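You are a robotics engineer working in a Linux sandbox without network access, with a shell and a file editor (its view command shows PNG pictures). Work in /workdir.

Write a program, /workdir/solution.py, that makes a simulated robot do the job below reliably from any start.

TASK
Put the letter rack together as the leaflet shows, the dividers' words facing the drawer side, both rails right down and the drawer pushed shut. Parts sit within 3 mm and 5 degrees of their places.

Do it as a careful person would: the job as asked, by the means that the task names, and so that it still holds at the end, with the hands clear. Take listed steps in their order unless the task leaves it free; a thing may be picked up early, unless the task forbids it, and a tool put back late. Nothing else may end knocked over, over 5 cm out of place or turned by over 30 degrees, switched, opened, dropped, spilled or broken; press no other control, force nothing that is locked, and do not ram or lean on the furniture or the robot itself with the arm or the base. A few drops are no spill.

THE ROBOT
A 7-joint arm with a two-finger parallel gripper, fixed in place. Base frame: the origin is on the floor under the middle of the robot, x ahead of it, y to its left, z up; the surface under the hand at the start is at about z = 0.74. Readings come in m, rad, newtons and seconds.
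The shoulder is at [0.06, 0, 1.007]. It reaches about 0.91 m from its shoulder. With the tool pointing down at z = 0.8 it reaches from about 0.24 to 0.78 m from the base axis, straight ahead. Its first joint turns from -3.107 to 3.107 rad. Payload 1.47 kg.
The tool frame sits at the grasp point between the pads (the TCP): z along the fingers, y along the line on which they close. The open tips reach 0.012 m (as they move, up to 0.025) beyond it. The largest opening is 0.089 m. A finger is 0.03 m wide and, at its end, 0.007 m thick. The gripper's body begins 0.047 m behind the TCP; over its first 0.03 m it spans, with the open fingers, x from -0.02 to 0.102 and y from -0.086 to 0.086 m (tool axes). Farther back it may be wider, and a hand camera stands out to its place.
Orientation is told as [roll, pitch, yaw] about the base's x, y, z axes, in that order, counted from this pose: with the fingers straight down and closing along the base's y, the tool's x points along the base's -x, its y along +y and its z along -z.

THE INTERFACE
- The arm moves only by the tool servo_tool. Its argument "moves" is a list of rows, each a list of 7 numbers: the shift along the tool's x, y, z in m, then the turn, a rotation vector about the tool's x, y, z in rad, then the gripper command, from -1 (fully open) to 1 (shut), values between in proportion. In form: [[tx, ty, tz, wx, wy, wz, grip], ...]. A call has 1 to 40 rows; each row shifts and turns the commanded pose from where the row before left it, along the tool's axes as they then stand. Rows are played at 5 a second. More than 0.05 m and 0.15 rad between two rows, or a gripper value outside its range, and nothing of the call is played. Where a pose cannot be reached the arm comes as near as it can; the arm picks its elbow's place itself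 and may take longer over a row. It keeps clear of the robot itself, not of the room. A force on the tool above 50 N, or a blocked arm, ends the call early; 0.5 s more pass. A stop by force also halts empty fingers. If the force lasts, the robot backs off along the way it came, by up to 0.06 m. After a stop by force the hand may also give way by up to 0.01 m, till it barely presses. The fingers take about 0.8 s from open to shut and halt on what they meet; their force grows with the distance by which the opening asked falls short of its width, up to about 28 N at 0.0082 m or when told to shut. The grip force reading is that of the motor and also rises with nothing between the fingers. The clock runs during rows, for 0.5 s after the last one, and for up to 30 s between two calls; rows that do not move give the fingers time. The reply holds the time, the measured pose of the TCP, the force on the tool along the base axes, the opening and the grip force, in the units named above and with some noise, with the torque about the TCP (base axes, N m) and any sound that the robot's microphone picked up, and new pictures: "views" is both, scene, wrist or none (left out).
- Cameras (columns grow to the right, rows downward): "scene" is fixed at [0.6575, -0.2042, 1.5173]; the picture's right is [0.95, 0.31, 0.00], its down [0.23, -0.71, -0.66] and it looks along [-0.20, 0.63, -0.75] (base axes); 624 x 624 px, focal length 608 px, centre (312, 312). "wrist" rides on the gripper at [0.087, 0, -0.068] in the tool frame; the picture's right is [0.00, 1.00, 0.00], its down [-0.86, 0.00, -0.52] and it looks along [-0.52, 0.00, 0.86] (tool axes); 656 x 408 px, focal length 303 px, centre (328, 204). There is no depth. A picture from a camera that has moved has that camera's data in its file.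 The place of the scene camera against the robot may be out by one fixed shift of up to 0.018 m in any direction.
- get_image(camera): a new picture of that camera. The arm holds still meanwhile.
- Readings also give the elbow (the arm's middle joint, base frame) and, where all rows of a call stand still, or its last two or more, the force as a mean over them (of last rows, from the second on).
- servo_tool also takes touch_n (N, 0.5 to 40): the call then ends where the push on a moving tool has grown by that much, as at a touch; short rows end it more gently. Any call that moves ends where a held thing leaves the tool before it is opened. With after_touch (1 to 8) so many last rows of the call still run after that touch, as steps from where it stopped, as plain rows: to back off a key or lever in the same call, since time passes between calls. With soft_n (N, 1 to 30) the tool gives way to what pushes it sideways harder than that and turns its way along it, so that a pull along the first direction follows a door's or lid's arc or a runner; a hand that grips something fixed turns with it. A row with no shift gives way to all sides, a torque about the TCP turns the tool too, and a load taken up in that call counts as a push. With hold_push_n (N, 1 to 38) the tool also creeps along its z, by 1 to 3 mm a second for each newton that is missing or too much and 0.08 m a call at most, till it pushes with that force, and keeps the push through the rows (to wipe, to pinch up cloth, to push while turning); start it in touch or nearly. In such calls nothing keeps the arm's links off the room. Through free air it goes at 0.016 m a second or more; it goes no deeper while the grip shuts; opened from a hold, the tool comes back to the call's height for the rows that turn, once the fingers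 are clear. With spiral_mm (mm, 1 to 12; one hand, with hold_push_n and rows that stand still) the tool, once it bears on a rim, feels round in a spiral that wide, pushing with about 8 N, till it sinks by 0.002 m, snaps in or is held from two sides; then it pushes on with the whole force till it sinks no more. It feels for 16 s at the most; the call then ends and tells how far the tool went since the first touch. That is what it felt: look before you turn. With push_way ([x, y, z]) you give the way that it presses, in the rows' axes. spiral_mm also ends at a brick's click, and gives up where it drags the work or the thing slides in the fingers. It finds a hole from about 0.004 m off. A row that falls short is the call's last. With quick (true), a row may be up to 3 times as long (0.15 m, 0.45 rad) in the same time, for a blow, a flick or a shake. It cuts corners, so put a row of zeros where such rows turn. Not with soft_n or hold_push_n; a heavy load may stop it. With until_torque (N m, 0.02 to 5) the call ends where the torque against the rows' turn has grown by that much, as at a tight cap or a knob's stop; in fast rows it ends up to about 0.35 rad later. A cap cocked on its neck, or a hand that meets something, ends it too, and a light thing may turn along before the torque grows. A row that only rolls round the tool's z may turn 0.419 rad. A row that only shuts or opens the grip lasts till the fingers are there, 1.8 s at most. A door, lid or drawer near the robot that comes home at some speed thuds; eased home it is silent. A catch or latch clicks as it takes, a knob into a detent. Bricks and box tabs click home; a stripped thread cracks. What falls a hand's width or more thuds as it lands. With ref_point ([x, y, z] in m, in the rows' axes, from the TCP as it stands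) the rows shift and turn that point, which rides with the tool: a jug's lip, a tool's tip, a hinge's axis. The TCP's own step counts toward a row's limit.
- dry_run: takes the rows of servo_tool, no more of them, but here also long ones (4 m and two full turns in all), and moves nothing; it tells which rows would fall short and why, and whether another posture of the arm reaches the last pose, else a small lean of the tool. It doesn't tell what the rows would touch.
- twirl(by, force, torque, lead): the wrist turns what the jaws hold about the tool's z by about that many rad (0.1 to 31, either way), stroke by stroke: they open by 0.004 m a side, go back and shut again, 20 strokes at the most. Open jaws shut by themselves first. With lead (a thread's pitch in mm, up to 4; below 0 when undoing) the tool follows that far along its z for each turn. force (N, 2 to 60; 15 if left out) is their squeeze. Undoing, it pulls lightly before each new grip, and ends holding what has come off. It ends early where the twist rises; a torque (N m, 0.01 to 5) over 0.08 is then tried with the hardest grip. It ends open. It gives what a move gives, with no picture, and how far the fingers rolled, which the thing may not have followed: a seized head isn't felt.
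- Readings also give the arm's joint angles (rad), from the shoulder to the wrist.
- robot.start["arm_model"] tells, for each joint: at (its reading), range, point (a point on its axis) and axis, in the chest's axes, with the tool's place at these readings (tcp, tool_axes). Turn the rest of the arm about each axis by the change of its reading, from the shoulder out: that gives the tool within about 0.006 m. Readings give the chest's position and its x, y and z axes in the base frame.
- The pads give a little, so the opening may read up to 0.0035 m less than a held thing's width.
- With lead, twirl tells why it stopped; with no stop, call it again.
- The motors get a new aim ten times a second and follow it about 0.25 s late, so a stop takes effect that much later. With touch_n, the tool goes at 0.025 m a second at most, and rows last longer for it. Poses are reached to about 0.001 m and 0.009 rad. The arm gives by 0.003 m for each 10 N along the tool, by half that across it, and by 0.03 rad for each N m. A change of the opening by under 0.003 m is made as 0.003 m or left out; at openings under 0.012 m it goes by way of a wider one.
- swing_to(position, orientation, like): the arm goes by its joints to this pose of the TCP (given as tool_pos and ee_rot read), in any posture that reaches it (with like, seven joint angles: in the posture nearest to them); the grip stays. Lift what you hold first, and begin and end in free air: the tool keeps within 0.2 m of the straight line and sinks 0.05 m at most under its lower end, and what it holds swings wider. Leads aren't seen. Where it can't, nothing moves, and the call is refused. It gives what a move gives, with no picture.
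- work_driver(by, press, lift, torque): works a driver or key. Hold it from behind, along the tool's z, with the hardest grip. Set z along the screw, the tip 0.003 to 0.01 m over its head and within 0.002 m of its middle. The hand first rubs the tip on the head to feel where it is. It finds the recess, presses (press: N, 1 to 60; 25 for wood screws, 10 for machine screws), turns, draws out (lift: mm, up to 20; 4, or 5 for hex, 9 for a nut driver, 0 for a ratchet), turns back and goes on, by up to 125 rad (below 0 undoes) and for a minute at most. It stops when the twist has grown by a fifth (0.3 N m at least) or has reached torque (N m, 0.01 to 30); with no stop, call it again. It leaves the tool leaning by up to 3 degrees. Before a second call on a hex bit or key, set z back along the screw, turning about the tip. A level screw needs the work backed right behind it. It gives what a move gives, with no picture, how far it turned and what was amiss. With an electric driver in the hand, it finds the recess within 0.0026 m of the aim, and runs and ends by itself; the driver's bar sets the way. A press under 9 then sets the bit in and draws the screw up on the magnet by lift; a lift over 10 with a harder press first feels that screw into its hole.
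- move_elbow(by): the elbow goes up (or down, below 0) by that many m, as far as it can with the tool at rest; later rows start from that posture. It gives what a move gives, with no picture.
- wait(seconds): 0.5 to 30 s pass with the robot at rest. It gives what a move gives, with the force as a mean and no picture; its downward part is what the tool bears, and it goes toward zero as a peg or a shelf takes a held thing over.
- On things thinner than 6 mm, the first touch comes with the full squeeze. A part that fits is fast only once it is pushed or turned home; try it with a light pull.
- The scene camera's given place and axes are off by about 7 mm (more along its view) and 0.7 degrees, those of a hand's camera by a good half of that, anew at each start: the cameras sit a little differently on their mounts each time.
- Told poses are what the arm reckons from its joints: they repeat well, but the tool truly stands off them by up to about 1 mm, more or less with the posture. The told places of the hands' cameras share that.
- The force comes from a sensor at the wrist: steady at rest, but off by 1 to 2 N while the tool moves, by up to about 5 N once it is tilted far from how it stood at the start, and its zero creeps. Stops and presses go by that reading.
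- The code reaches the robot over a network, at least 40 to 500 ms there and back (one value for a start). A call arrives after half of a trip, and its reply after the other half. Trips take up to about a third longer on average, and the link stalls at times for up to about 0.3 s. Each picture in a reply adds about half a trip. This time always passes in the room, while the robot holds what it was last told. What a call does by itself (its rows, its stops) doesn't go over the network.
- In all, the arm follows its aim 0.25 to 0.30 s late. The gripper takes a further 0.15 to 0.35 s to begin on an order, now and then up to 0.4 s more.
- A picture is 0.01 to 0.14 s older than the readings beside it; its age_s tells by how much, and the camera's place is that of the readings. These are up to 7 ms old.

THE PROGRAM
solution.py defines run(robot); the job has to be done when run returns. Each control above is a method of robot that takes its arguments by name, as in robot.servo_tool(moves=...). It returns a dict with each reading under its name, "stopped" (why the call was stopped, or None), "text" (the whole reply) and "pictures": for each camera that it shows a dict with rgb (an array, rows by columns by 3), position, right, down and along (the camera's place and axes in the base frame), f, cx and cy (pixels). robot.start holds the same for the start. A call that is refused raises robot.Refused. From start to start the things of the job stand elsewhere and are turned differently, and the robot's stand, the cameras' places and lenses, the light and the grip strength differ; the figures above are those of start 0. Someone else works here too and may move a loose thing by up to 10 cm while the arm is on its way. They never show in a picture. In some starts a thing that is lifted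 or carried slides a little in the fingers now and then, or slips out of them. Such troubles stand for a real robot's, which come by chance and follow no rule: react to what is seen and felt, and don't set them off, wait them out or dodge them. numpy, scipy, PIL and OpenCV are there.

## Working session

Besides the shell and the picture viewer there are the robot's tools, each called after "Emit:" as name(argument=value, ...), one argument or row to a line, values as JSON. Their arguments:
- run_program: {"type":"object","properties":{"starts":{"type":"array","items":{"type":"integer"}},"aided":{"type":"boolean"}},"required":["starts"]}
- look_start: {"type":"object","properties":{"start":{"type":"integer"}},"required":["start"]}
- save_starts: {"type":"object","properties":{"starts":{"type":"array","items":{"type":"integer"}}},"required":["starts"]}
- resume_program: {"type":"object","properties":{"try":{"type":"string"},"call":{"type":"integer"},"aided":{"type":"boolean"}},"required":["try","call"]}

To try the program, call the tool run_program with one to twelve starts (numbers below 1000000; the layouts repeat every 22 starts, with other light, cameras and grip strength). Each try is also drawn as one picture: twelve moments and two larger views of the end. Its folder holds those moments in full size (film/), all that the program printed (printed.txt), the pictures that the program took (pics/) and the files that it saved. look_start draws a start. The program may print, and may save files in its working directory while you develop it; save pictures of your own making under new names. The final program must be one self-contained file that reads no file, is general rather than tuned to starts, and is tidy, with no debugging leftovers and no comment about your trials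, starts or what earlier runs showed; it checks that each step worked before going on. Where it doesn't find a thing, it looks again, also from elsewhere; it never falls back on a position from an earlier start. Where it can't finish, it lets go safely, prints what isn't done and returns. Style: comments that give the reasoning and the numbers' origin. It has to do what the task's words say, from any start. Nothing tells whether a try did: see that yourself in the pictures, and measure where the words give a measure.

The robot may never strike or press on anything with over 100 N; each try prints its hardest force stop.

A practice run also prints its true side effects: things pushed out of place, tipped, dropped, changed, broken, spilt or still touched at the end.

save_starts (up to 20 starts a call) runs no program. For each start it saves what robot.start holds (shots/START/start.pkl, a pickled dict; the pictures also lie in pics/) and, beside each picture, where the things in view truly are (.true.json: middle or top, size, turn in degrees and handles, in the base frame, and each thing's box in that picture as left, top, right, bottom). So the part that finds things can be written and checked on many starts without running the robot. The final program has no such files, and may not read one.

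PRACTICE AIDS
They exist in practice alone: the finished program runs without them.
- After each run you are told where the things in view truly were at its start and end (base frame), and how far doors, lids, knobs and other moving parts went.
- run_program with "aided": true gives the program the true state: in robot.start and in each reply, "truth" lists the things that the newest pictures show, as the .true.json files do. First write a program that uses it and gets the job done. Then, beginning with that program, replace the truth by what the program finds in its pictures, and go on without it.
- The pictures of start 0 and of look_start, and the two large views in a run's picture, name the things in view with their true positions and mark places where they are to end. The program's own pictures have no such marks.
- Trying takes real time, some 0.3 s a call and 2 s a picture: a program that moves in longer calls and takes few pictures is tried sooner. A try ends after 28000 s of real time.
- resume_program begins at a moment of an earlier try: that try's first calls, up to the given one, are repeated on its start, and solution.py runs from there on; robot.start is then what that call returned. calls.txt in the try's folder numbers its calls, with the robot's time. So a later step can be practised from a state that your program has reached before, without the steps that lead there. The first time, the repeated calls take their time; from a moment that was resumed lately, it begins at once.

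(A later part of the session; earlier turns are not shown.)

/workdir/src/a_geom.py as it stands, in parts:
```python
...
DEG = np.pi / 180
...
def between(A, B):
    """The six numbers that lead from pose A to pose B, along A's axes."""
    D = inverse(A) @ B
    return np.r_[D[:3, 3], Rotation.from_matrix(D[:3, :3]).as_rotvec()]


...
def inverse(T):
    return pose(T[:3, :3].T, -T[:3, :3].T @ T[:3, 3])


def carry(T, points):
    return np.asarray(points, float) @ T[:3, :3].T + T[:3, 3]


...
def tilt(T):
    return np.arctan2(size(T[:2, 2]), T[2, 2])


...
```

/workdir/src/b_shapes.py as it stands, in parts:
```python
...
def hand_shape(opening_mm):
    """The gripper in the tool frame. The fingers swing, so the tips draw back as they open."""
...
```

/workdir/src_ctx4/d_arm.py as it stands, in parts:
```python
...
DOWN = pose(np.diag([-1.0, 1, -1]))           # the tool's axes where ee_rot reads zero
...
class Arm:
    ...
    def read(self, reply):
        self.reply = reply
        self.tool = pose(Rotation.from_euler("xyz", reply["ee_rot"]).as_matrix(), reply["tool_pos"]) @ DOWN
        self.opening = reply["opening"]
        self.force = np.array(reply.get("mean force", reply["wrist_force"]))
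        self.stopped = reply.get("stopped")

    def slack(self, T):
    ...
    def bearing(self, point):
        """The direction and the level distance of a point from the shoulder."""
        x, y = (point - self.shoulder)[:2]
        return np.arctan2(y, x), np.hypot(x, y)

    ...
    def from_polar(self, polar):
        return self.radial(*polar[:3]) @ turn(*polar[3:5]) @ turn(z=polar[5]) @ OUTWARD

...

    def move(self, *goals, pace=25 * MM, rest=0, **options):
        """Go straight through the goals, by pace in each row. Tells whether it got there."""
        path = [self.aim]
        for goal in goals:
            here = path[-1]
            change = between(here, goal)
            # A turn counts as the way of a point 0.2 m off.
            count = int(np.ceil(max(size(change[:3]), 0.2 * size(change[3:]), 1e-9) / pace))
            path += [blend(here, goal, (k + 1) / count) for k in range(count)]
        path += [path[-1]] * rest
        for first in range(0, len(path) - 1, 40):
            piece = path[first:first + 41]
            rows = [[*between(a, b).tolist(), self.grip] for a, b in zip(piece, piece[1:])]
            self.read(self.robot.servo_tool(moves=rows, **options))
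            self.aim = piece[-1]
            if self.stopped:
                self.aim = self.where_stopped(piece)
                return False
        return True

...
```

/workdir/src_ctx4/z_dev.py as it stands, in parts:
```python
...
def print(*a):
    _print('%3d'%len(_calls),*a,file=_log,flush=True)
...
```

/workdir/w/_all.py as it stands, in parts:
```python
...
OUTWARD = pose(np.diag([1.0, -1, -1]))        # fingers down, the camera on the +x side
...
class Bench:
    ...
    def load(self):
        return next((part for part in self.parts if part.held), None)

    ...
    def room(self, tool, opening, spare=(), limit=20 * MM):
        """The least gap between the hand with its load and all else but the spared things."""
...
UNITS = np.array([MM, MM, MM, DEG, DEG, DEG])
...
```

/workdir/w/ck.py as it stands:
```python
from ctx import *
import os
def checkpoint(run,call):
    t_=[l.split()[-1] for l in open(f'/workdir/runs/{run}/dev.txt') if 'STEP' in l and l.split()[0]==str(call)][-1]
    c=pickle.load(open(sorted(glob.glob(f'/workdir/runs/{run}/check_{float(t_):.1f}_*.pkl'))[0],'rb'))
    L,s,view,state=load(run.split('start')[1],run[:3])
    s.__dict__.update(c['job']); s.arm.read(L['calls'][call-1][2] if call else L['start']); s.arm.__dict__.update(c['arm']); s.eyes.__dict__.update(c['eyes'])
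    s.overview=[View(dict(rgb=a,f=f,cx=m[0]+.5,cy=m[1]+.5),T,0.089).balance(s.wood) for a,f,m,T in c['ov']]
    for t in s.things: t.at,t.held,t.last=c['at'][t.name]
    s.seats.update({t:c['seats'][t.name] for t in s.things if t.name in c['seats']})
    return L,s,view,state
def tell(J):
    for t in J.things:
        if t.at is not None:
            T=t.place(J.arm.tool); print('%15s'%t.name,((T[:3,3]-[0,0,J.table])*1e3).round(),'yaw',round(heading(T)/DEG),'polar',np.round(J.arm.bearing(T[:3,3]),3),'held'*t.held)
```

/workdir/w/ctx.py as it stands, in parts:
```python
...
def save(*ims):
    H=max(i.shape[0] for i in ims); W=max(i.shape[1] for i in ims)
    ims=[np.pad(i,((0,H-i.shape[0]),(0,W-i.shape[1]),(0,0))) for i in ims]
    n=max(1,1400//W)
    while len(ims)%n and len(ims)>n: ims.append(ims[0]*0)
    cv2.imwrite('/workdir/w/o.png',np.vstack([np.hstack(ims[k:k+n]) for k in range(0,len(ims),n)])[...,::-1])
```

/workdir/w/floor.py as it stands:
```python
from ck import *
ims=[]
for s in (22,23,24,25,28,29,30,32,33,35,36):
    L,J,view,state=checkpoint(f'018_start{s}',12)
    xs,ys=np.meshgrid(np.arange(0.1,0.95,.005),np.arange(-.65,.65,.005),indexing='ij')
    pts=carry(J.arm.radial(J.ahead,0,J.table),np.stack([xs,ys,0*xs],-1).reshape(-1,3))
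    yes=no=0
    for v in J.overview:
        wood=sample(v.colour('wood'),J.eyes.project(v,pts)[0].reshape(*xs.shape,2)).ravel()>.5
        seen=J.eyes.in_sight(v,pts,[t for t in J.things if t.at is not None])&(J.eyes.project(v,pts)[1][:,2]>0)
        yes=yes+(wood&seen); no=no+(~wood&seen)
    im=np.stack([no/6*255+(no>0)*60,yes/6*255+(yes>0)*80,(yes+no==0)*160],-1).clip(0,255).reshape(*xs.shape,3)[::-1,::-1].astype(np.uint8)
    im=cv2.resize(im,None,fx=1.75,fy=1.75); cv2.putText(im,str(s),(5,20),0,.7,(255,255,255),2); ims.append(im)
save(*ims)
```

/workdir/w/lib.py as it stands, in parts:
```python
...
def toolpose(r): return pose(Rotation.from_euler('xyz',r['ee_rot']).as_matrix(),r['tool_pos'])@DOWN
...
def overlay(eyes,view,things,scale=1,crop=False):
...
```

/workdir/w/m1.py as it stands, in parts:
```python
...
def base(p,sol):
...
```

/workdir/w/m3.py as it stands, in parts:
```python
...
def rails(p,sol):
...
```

```bash
cd /workdir/w && cat > q.py <<'E'
import pickle,glob,re,collections
C=collections.Counter(); ex={}
for d in sorted(glob.glob('/workdir/runs/018_*')):
    L=pickle.load(open(d+'/log.pkl','rb'))
    for i,(n,k,r) in enumerate(L['calls']):
        for key in r:
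            C[key]+=1; ex.setdefault(key,(d[-7:],i,str(r[key])[:260]))
for k,v in C.most_common(): print(v,k,ex[k] if v<2000 else '')
E
python q.py; cat ../runs/018_start30/dev.txt | cut -c1-170 | head -120
```

```text
2430 stopped 
2430 text 
2430 t 
2430 tool_pos 
2430 ee_rot 
2430 wrist_force 
2430 wrist_torque 
2430 opening 
2430 finger_force 
2430 joint angles 
2430 elbow 
2430 joints allow a turn about the tool's z of 
2430 chest position 
2430 chest axes 
2430 pictures 
1086 mean force ('start22', 1, '[0.46, 0.16, -0.08]')
37 stops so far ('start36', 16, '1, the hardest at 50 N')
16 out of reach, approached as far as the arm can ('start31', 0, 'row 10 (row 10: joint 7 at its end (1 is at the shoulder); short by 0.008 m and 0.105 rad)')
11 stopped in row 13 ('start22', 17, "the force on the tool changed by as much as was asked; the commanded pose now lies on the row's line, as far along as the tool got")
8 stopped in row 11 ('start22', 20, "the force on the tool changed by as much as was asked; the commanded pose now lies on the row's line, as far along as the tool got")
7 stopped in row 12 ('start22', 21, "the force on the tool changed by as much as was asked; the commanded pose now lies on the row's line, as far along as the tool got")
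7 stopped in row 17 ('start23', 17, "the force on the tool changed by as much as was asked; the commanded pose now lies on the row's line, as far along as the tool got")
7 stopped in row 24 ('start23', 93, "the force on the tool changed by as much as was asked; the commanded pose now lies on the row's line, as far along as the tool got")
6 stopped in row 8 ('start23', 179, "the force on the tool changed by as much as was asked; the commanded pose now lies on the row's line, as far along as the tool got")
5 stopped in row 28 ('start23', 192, "the force on the tool changed by as much as was asked; the commanded pose now lies on the row's line, as far along as the tool got")
5 stopped in row 25 ('start24', 98, "the force on the tool changed by as much as was asked; the commanded pose now lies on the row's line, as far along as the tool got")
4 stopped in row 10 ('start22', 18, "the force on the tool changed by as much as was asked; the commanded pose now lies on the row's line, as far along as the tool got")
4 stopped in row 7 ('start22', 40, "the force on the tool changed by as much as was asked; the commanded pose now lies on the row's line, as far along as the tool got")
4 stopped in row 9 ('start24', 30, "the force on the tool changed by as much as was asked; the commanded pose now lies on the row's line, as far along as the tool got")
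4 stopped in row 6 ('start30', 197, "the force on the tool changed by as much as was asked; the commanded pose now lies on the row's line, as far along as the tool got")
3 stopped in row 23 ('start22', 16, "the force on the tool changed by as much as was asked; the commanded pose now lies on the row's line, as far along as the tool got")
3 stopped in row 15 ('start22', 19, "the force on the tool changed by as much as was asked; the commanded pose now lies on the row's line, as far along as the tool got")
3 stopped in row 19 ('start24', 16, "the force on the tool changed by as much as was asked; the commanded pose now lies on the row's line, as far along as the tool got")
3 stopped in row 29 ('start24', 218, "the force on the tool changed by as much as was asked; the commanded pose now lies on the row's line, as far along as the tool got")
3 stopped in row 14 ('start28', 232, "the force on the tool changed by as much as was asked; the commanded pose now lies on the row's line, as far along as the tool got")
3 stopped in row 5 ('start32', 289, "the force on the tool changed by as much as was asked; the commanded pose now lies on the row's line, as far along as the tool got")
2 stopped in row 21 ('start24', 20, "the force on the tool changed by as much as was asked; the commanded pose now lies on the row's line, as far along as the tool got")
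1 stopped in row 1 ('start22', 45, 'the held thing left the tool; the commanded pose is now the measured one')
1 stopped in row 18 ('start24', 17, "the force on the tool changed by as much as was asked; the commanded pose now lies on the row's line, as far along as the tool got")
1 stopped in row 39 ('start24', 32, "the force on the tool changed by as much as was asked; the commanded pose now lies on the row's line, as far along as the tool got")
1 stopped in row 22 ('start30', 143, "the force on the tool changed by as much as was asked; the commanded pose now lies on the row's line, as far along as the tool got")
1 stopped in row 16 ('start30', 152, "the force on the tool changed by as much as was asked; the commanded pose now lies on the row's line, as far along as the tool got")
1 stopped in row 40 ('start32', 16, "the force on the tool changed by as much as was asked; the commanded pose now lies on the row's line, as far along as the tool got")
1 stopped in row 27 ('start33', 209, "the force on the tool changed by as much as was asked; the commanded pose now lies on the row's line, as far along as the tool got")
1 stopped in row 20 ('start36', 26, "the force on the tool changed by as much as was asked; the commanded pose now lies on the row's line, as far along as the tool got")
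  0 STEP find_all t 0.0
  6   spot base: [0.83 0.41] 0.99
 12   calibrate 0.95 [ 2.4  1.2  1.1  5.9 -3.5  3.  -1.8] table 0.7385
 12   spot fittings tray: [0.5  0.16 0.16] 0.72
 12   spot blue divider: [0.54] 0.78
 12   spot green divider: [0.68] 0.86
 12   spot yellow divider: [0.59] 0.82
 12   spot red divider: [0.35] 0.83
 12   spot first rail: [0.66 0.63 0.06] 0.91
 12   spot second rail: [0.63 0.06 0.03] 0.91
 12   spot drawer: [0.4 0.1] 0.72
 12   spot pen cup: [0.6] 0.79
 12 STEP place_tray t 41.0
 12 STEP bring_base t 41.0
 12   pull [-115.  -80.    0.] cost 4
 17     pulled stopped in row 17: the force on the tool changed b [-0.2 -0.4  1.2] [-41.2 -26.1  -0.5]
 18     pulled None [5.1 6.8 7.4] [-80.5 -53.5   0.3]
 21   spot base: [0.73 0.35] 0.98
 21   against the guess [ 1.615 -7.413  0.484  0.01   0.023  4.474]
 21 STEP put_divider blue divider t 81.5
 22   room 5.0 [0.001 0.002 1.128] [-0.001  0.     0.48 ]
 26   inspect blue divider 0.86 [ 0.226 -0.003 -0.039  0.003 -0.039 -0.06 ]
 26   words 0.86 seen 1.00
 28   took blue divider: opening 6.0 [ 0.16 -0.01  0.07]
 31   sight [0.9  0.98] part [-0.376  0.413  0.002  0.109 -0.003  0.009] base [-0.475 -0.569  0.396 -0.017 -0.002  0.046]
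 31   scan 38.53 +0.00 [0. 0. 0.]
 33   sight [0.66 0.92] part [-0.01  -0.04  -0.007 -0.032  0.016 -0.015] base [-0.07  -0.014  0.212 -0.023  0.036 -0.003]
 33   scan 38.17 +0.00 [ 0.5 -1.   0. ]
 36   in [ 1.094 -0.008  0.142 -0.14  -0.612  0.046] None [-1.06 -1.64  5.77]
 39   CHECK blue divider 0.87 [ 0.321 -0.257 -0.031  0.009  0.164 -0.098]
 39 STEP shift_tray [-0.016 -0.031  0.   ] t 138.7
 39   room 5.0
 44   inspect yellow divider 0.88 [ 0.253 -0.168 -0.388 -0.168  0.028 -0.119]
 46   took yellow divider: opening 6.0 [0.45 0.1  0.08]
 47   tray shifted [-15.848 -30.629   0.   ] None [1.8 1.8 0.6] [0.11, -0.08, 0.08] 0.006
 51   spot green divider: [0.61] 0.78
 51   spot yellow divider: [0.44] 0.80
 51   spot red divider: [0.49] 0.79
 51 STEP put_divider green divider t 168.1
 52   room 3.7 [0.002 0.001 1.161] [ 0.    -0.001  0.435]
 56   inspect green divider 0.81 [-0.71  -0.28   0.176 -0.013 -0.111  0.039]
 56   words 0.60 seen 1.00
 58   took green divider: opening 6.0 [ 0.33 -0.06  0.  ]
 61   sight [0.6  0.85] part [-0.076  0.48   0.056  0.053  0.045  0.081] base [ 0.387  0.134 -0.341  0.001 -0.04  -0.065]
 61   scan 36.73 +0.00 [0. 0. 0.]
 63   sight [0.61 0.85] part [-0.071 -0.215  0.033  0.037  0.002 -0.218] base [-0.481 -0.063 -0.164 -0.011  0.048  0.002]
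 63   scan 36.03 +0.00 [0. 0. 0.]
 66   in [ 0.791  0.4    0.528 -0.02  -0.407 -0.167] None [-0.66  0.04  5.33]
 69   CHECK green divider 0.94 [ 0.313  0.347  0.157 -0.015 -0.029 -0.12 ]
 69 STEP put_divider yellow divider t 222.3
 70   room 4.3 [0.007 0.011 1.021] [-0.    -0.001  0.388]
 72   inspect yellow divider 0.51 poor
 72   spot yellow divider: [0.65] 0.82
 74   inspect yellow divider 0.90 [ 5.029  1.64   1.055  0.608 -0.125  0.641]
 74   words 0.45 seen 1.00
 76   took yellow divider: opening 6.0 [0.63 0.04 0.  ]
 79   sight [0.77 0.82] part [-0.771  0.053 -0.     0.002 -0.003 -0.261] base [ 0.366 -0.224 -0.083 -0.151 -0.074 -0.088]
 79   scan 34.34 +0.00 [ 0. -1.  0.]
 81   sight [0.82 0.77] part [-0.053 -0.298 -0.013 -0.109  0.004 -0.199] base [ 0.064 -0.1   -0.006 -0.088  0.04   0.031]
 81   scan 33.02 +0.00 [ 0. -1.  0.]
 84   in [ 0.45  -0.078  0.252  0.091 -0.437  0.077] None [-0.16  1.17  4.83]
 87   CHECK yellow divider 0.87 [ 0.279 -0.057  0.409  0.056  0.114  0.446]
 87 STEP put_divider red divider t 282.2
 88   room 3.7 [0.    0.    1.082] [0.002 0.001 0.337]
 92   inspect red divider 0.86 [-0.553  0.267  0.659  0.049 -0.117  0.165]
 92   words 1.04 seen 1.00
 94   took red divider: opening 6.0 [ 0.56  0.08 -0.1 ]
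 97   sight [0.81 0.74] part [-0.077  0.264 -0.03   0.003 -0.036 -0.077] base [-0.062 -0.102  0.556 -0.097 -0.035  0.252]
 97   scan 35.88 +0.00 [0. 0. 0.]
 99   sight [0.85 0.68] part [ 0.217  0.075  0.039  0.11  -0.005 -0.004] base [-0.158  0.068  0.366  0.023  0.028  0.049]
 99   scan 35.50 +0.00 [0. 0. 0.]
102   in [ 0.261  0.649 -0.582  0.302 -0.248 -0.019] None [0.05 0.74 4.1 ]
105   CHECK red divider 0.91 [ 0.265 -0.172  0.202 -0.051 -0.019  0.101]
105 STEP put_rail first rail t 334.3
105   room 3.0 [-0.005 -0.001  0.293] [ 0.001 -0.     1.886]
110   inspect first rail 0.69 [ 0.767  0.335  0.84   0.515  0.047 -0.033]
112   took first rail: opening 6.0 [0.77 0.04 0.19]
115   sight [0.76 0.76] part [ 0.098 -0.198 -0.01   0.011  0.02  -0.13 ] base [ 0.385 -1.082  0.636 -0.1   -0.076  0.132]
115   scan 16.18 +0.31 [-1.5   3.    5.25]
117   sight [0.64 0.66] part [-0.014 -0.088  0.012 -0.135 -0.007  0.001] base [ 0.145  0.172 -0.042 -0.017 -0.062  0.011]
117   scan 16.29 +0.03 [ 0.5 -1.  -1.5]
123   in [ 0.052  0.099 -0.762  0.287  0.1    0.125] None [ 0.03  0.28 -0.18]
127   pressed -0.8737786350987591 None [-1.27 -0.52  6.72]
129   CHECK first rail 0.84 [-0.53  -0.204  0.072  0.106  0.04  -0.148]
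129 STEP put_rail second rail t 411.2
129   room 2.9 [ 0.043 -0.17   0.407] [-0.159 -0.065 -1.174]
134   inspect second rail 0.73 [ 0.706  1.353  0.91   1.284 -0.065 -0.243]
136   took second rail: opening 6.0 [ 0.75 -0.07 -0.01]
139   sight [0.7  0.77] part [ 0.077 -0.51  -0.002 -0.107  0.002  0.007] base [-0.605  1.24  -0.672  0.141  0.162 -0.115]
139   scan 22.93 +0.00 [0.5 0.  0. ]
141   sight [0.75 0.72] part [-0.038  0.399 -0.007  0.207  0.006 -0.392] base [ 0.183  0.033 -0.035 -0.038 -0.023  0.036]
141   scan 22.71 +0.34 [ 7.   -4.   -0.75]
145     left 3.0 push 0.1 slide [0. 0. 0.] [0.77 0.26 0.06]
146     left 2.0 push -0.0 slide [0. 0. 0.] [ 0.72  0.06 -0.02]
147     left 1.0 push -0.3 slide [0. 0. 0.] [ 0.48  0.06 -0.29]
148     left 0.0 push -0.1 slide [0. 0. 0.] [ 0.53  0.01 -0.06]
149     left 0.0 push -0.1 slide [0. 0. 0.] [ 0.51 -0.09 -0.1 ]
149   in [-0.99  -0.522  0.837 -0.066 -0.036 -0.249] None [ 0.51 -0.09 -0.1 ]
153   pressed 0.27931413770247104 stopped in row 16: the force on the tool changed by as much as was asked; the commanded pose now lies on the row's line, as far along as
155   CHECK second rail 0.49 [-0.403 -0.384 -0.6   -0.216 -0.005  0.353]
155 STEP put_drawer drawer t 486.4
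155   room 4.0 [ 0.085 -0.153  0.507] [-0.168 -0.056 -1.242]
160   inspect drawer 0.83 [-1.382  0.625  0.376 -0.04   0.007  0.403]
162   took drawer: opening 50.1 [ 0.75 -0.2   0.12]
165   sight [0.58 0.47] part [ 0.24   0.372  0.04   0.004  0.161 -0.043] base [ 1.044  0.163  0.287 -0.009 -0.009 -0.693]
165   scan 24.42 +0.00 [0. 0. 0.]
167   sight [0.61 0.51] part [-0.    -0.108 -0.014  0.071  0.076 -0.054] base [-1.453 -1.115 -0.069  0.01   0.035  1.45 ]
167   scan 25.51 +0.00 [0. 0. 0.]
173   entered [-0.893 -0.56  -0.264  0.015  0.169 -0.011] [-0.24  0.11  0.08]
174   in [-0.51   0.346 -0.038  0.015  0.169 -0.011] None [-0.34  0.01  0.08]
176 STEP shut_drawer drawer t 556.9
176   room 5.0
180   shut [ 0.067 -0.75   0.418  0.035 -0.242  0.049] stopped in row 28: the force on the tool changed by as much as was asked; the commanded pose now lies on the row's 
183   CHECK drawer 0.88 [ 0.114  0.616  0.068 -0.019 -0.032  0.828]
183 STEP put_cup pen cup t 581.6
183   room 5.0 [-0.    -0.436  0.   ] [ 0.044 -0.435  0.113]
188   inspect pen cup 0.91 [ 1.338 -0.026  2.107 -0.286  0.041 -0.515]
190   took pen cup: opening 48.0 [0.23 0.2  0.27]
193   sight [0.79 0.71] part [ 0.291  0.364  0.186  0.674  0.106 -0.002] base [-0.578 -0.135 -0.014 -0.097 -0.181  0.075]
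193   scan 53.69 +0.00 [0.5 0.  0. ]
```

```bash
cd /workdir && python - <<'E'
import re
p='src/d_arm.py'; s=open(p).read()
s=s.replace('''        self.stopped = reply.get("stopped")
''','''        self.stopped = reply.get("stopped") or ("out of reach" if "out of reach" in reply.get("text", "") else None)
''')
s=s.replace('''    def move(self, *goals,''','''    def unwind(self, z):
        """Swing to the posture that all moves here count on: elbow up, joint 7 in mid-range."""
        direction = self.bearing(self.tool[:3, 3])[0]
        goal = self.from_polar([direction, 0.45, z, 0, 0, 0])
        angles = Rotation.from_matrix((goal @ DOWN)[:3, :3]).as_euler("xyz")
        self.read(self.robot.swing_to(position=goal[:3, 3].tolist(), orientation=angles.tolist(),
                                      like=[float(direction), 0, 0, 1.6, 0, 1.5, 0]))
        self.aim = self.tool

    def move(self, *goals,''')
open(p,'w').write(s)
E
cd w && python floor.py && grep -n "does not find" -B28 ../runs/018_start25/dev.txt | cut -c1-150 | sed -n '1,62p'
```

```text
78-117   scan 36.58 +0.00 [ 0. -1.  0.]
79-119   sight [0.82 0.56] part [ 0.263  0.051 -0.028  0.085 -0.022  0.004] base [-0.051 -0.124 -0.303  0.086 -0.11  -0.024]
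80-119   scan 36.33 +0.00 [0. 0. 0.]
81-122   in [ 0.348 -0.437 -0.463 -0.168 -0.025  0.162] None [-0.23 -0.62  3.49]
82-125   CHECK red divider 0.87 [ 0.172 -0.447 -0.523  0.123 -0.23   0.195]
83-125 STEP put_rail first rail t 373.2
84-125   room 2.9 [-0.015 -0.005  0.334] [ 0.002 -0.001  1.733]
85-130   inspect first rail 0.85 [-0.341  0.278  0.516  0.493  0.061 -0.091]
86-132   took first rail: opening 5.9 [ 0.17 -0.4   0.43]
87-135   sight [0.62 0.63] part [-0.054 -0.023  0.001  0.297 -0.001 -0.034] base [ 0.093 -0.557  0.718  0.04  -0.087 -0.016]
88-135   scan 9.69 +2.16 [ 2.    7.   -2.25]
89-135 TROUBLE the first rail has slid in the fingers
90-137 STEP regrip first rail t 416.6
91-140   set down [-0.211 -0.772 10.252 -0.104  0.311 -0.006] [-0.11 -0.13  1.59]
92-143   took first rail: opening 5.9 [-0.38 -0.24  0.62]
93-144 STEP put_rail first rail t 434.4
94-146   sight [0.76 0.66] part [-0.659 -0.059  0.046  0.298 -0.038 -0.02 ] base [-0.373 -0.029 -0.038 -0.002  0.04   0.031]
95-146   scan 12.36 +0.03 [ 1.5  -2.    0.75]
96-148   sight [0.66 0.69] part [-0.029  0.044  0.017  0.183 -0.01   0.062] base [ 0.198 -0.149 -0.098 -0.097 -0.153  0.05 ]
97-148   scan 12.09 +0.09 [ 2.   -3.   -2.25]
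98-155     left 3.0 push 1.9 slide [0. 0. 0.] [-0.06 -0.22  1.91]
99-156     left 2.0 push 3.6 slide [0. 0. 0.] [-0.34 -0.34  3.63]
100-157     left 2.0 push 3.7 slide (2, 0, 0) [1.24 1.55 3.72]
101-158     left 2.0 push 4.3 slide (-2, 0, 0) [-1.28 -1.5   4.35]
102-159     left 2.0 push 3.9 slide (0, 2, 0) [-0.96  0.37  3.89]
103-160     left 2.0 push 3.6 slide (0, -2, 0) [1.51 0.02 3.65]
104-161     left 2.0 push 2.3 slide (4, 0, 0) [3.27 4.01 2.34]
105-162     left 2.0 push 5.5 slide (-4, 0, 0) [-4.68 -4.84  5.5 ]
106:162 TROUBLE the first rail does not find its way in
107-164 STEP regrip first rail t 483.1
108-167   set down [-0.149 -0.594 -0.107 -0.091 -0.163  0.   ] [ 0.05 -0.03  0.48]
109-170   took first rail: opening 5.9 [-0.37 -0.25  0.42]
110-171 STEP put_rail first rail t 499.6
111-173   sight [0.84 0.66] part [-0.067 -0.046  0.015  0.35  -0.006 -0.014] base [-0.125 -0.01  -0.161  0.012 -0.039 -0.081]
112-173   scan 12.20 +0.00 [ 1. -1.  0.]
113-175   sight [0.68 0.71] part [-0.139  0.015 -0.02   0.057  0.046  0.023] base [ 0.002  0.792 -0.284  0.079  0.044  0.05 ]
114-175   scan 12.26 +0.02 [ 1.5 -2.  -1.5]
115-178     left 3.2 push 2.7 slide [0. 0. 0.] [-0.69 -0.81  2.65]
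116-179     left 3.2 push 2.8 slide (2, 0, 0) [1.21 1.11 2.84]
117-180     left 3.2 push 4.1 slide (-2, 0, 0) [-1.66 -1.61  4.14]
118-181     left 3.2 push 3.4 slide (0, 2, 0) [-0.96  0.37  3.35]
119-182     left 3.2 push 3.2 slide (0, -2, 0) [ 0.13 -0.63  3.17]
120-183     left 3.2 push 1.7 slide (4, 0, 0) [3.49 3.98 1.74]
121-184     left 2.2 push 2.9 slide (4, 0, 0) [3.15 3.79 2.94]
122-185     left 2.2 push 6.3 slide (-4, 0, 0) [-5.62 -6.98  6.28]
123:185 TROUBLE the first rail does not find its way in
```

View /workdir/w/o.png

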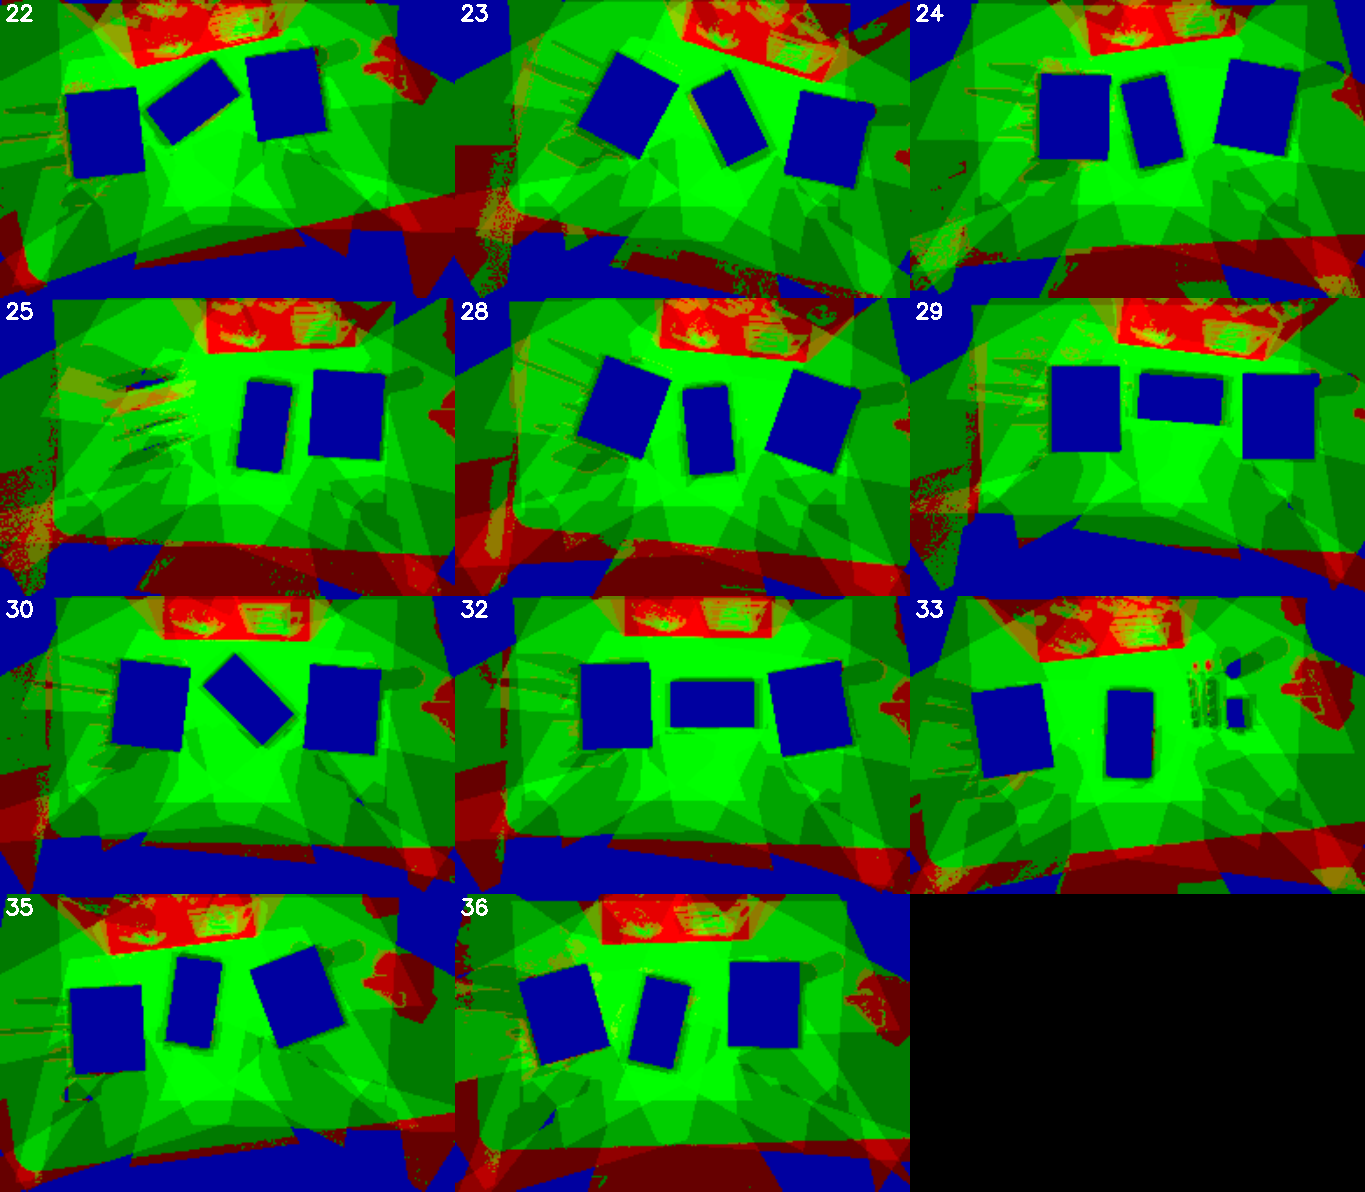

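```bash
cd /workdir/w && sed -n '123,150p' ../runs/018_start25/dev.txt | cut -c1-160; cat > q.py <<'E'
from ck import *
L,J,view,state=checkpoint('018_start25',144)
state(148,0,'after')
r=J.rails[0]
for c in (148,150,151,152,153,154,155,156):
    n,k,rep=L['calls'][c-1]; T=toolpose(rep); J.arm.read(rep)
    P=inverse(J.base.at)@T@r.at
    tips=carry(inverse(J.base.at)@T,hand_shape(6).skin)
    print(c,len(k['moves']),str(rep['stopped'])[:20],(P[:3,3]*1e3).round(1),round(tilt(P)/DEG,1),'room',[round(J.room(T,.006,[t for t in J.things if t is not d])*1e3,1) for d in J.dividers],'tips',tips[tips[:,2].argmin()]*1e3,J.arm.force,rep['wrist_torque'])
print(between(np.eye(4),inverse(r.at)@OUTWARD)/UNITS)
save(overlay(J.eyes,view(148),[r,J.base,*J.dividers],2))
E
python q.py
```

```text
185 TROUBLE the first rail does not find its way in
187 STEP regrip first rail t 544.8
190   set down [-0.261 -0.488  0.032  0.121  0.097  0.   ] [-0.1   0.    0.46]
193   took first rail: opening 5.9 [-0.32 -0.43  0.57]
194 STEP put_rail first rail t 560.6
196   sight [0.76 0.81] part [ 0.535 -0.036 -0.003  0.393  0.013 -0.011] base [-0.176 -0.763  0.327 -0.117 -0.012 -0.022]
196   scan 12.30 +0.14 [ 3.   -4.   -2.25]
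198   sight [0.72 0.72] part [-0.098  0.015 -0.012  0.036  0.035  0.008] base [ 0.352  0.076 -0.215 -0.038 -0.05  -0.048]
198   scan 12.46 +0.03 [ 1.5 -2.  -1.5]
204   in [-0.539 -0.335 -0.743  0.124  0.142  0.052] None [-0.16  0.25 -0.1 ]
208   pressed 0.506407264484281 None [-1.36 -1.25  7.8 ]
210   CHECK first rail 0.91 [-0.912  0.15  -0.657  0.113  0.121 -0.206]
210 STEP put_rail second rail t 596.0
210   room 3.0 [-0.018 -0.008  0.4  ] [0.001 0.004 1.78 ]
215   inspect second rail 0.79 [-0.474  0.737 -0.076  1.19   0.119  0.032]
217   took second rail: opening 5.9 [-0.2  -0.66  0.37]
219 TROUBLE the hand was stopped on its way (stopped in row 13: the held thing left the tool; the commanded pose is now the measured one)
220   LOSE second rail held [594.409 175.064  91.519]
221 STEP find second rail t 629.1
226   spot second rail: [0.17 0.16 0.08 0.07] 0.30
232   spot second rail: [0.32 0.31 0.29 0.27] 0.60
232   found second rail [-237.134 -192.788  -85.802] 5.716573886849985
232 STEP put_rail second rail t 662.0
232   room 3.0 [ 0.002 -0.     0.233] [0.001 0.004 1.78 ]
236   inspect second rail 0.14 poor
236   spot second rail: [] 0.00
236   LOSE second rail  [357.276 -17.725   5.717]
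236 TROUBLE the second rail is not where it was
148 2 None [-106.     0.4   79.9] 0.3 room [np.float64(20.0), np.float64(20.0), np.float64(8.4), np.float64(15.3)] tips [-96.151 -51.387 104.379] [-0.36 -0.33  0.48] [0.04, -0.05, 0.0]
150 1 None [-105.4    0.2   75. ] 0.3 room [np.float64(20.0), np.float64(20.0), np.float64(7.1), np.float64(14.6)] tips [-95.546 -51.638  99.477] [ 0.  -0.5  0.3] [0.07, -0.02, 0.0]
151 1 None [-105.4    0.2   75. ] 0.3 room [np.float64(20.0), np.float64(20.0), np.float64(7.1), np.float64(14.6)] tips [-95.546 -51.638  99.477] [-0.3 -0.6  0.6] [0.08, -0.05, 0.0]
152 1 None [-104.6    0.    74.7] 0.3 room [np.float64(20.0), np.float64(20.0), np.float64(6.4), np.float64(13.9)] tips [-94.777 -51.77   99.174] [ 0.1 -0.5  0.1] [0.06, 0.0, 0.0]
153 1 None [-104.6    0.    74.6] 0.3 room [np.float64(20.0), np.float64(20.0), np.float64(6.4), np.float64(13.9)] tips [-94.777 -51.77   99.074] [-0.2 -0.6  0. ] [0.09, -0.05, 0.0]
154 25 stopped in row 24: t [-104.8    0.1   55. ] 0.1 room [np.float64(20.0), np.float64(18.7), np.float64(5.4), np.float64(6.8)] tips [-95.164 -51.663  79.673] [-0.2 -0.4  0.9] [0.03, -0.07, -0.01]
155 5 None [-104.9   -0.2   54.9] 0.1 room [np.float64(20.0), np.float64(19.2), np.float64(5.4), np.float64(6.8)] tips [-95.199 -52.036  79.442] [-0.42 -0.55  2.39] [-0.01, -0.13, -0.01]
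156 5 None [-104.9    0.1   54.8] 0.3 room [np.float64(20.0), np.float64(19.2), np.float64(5.5), np.float64(6.9)] tips [-95.359 -51.803  79.183] [-0.7  -0.67  4.11] [-0.11, -0.16, -0.03]
[36.76   0.404 49.422 -0.482  0.048 -0.042]
```

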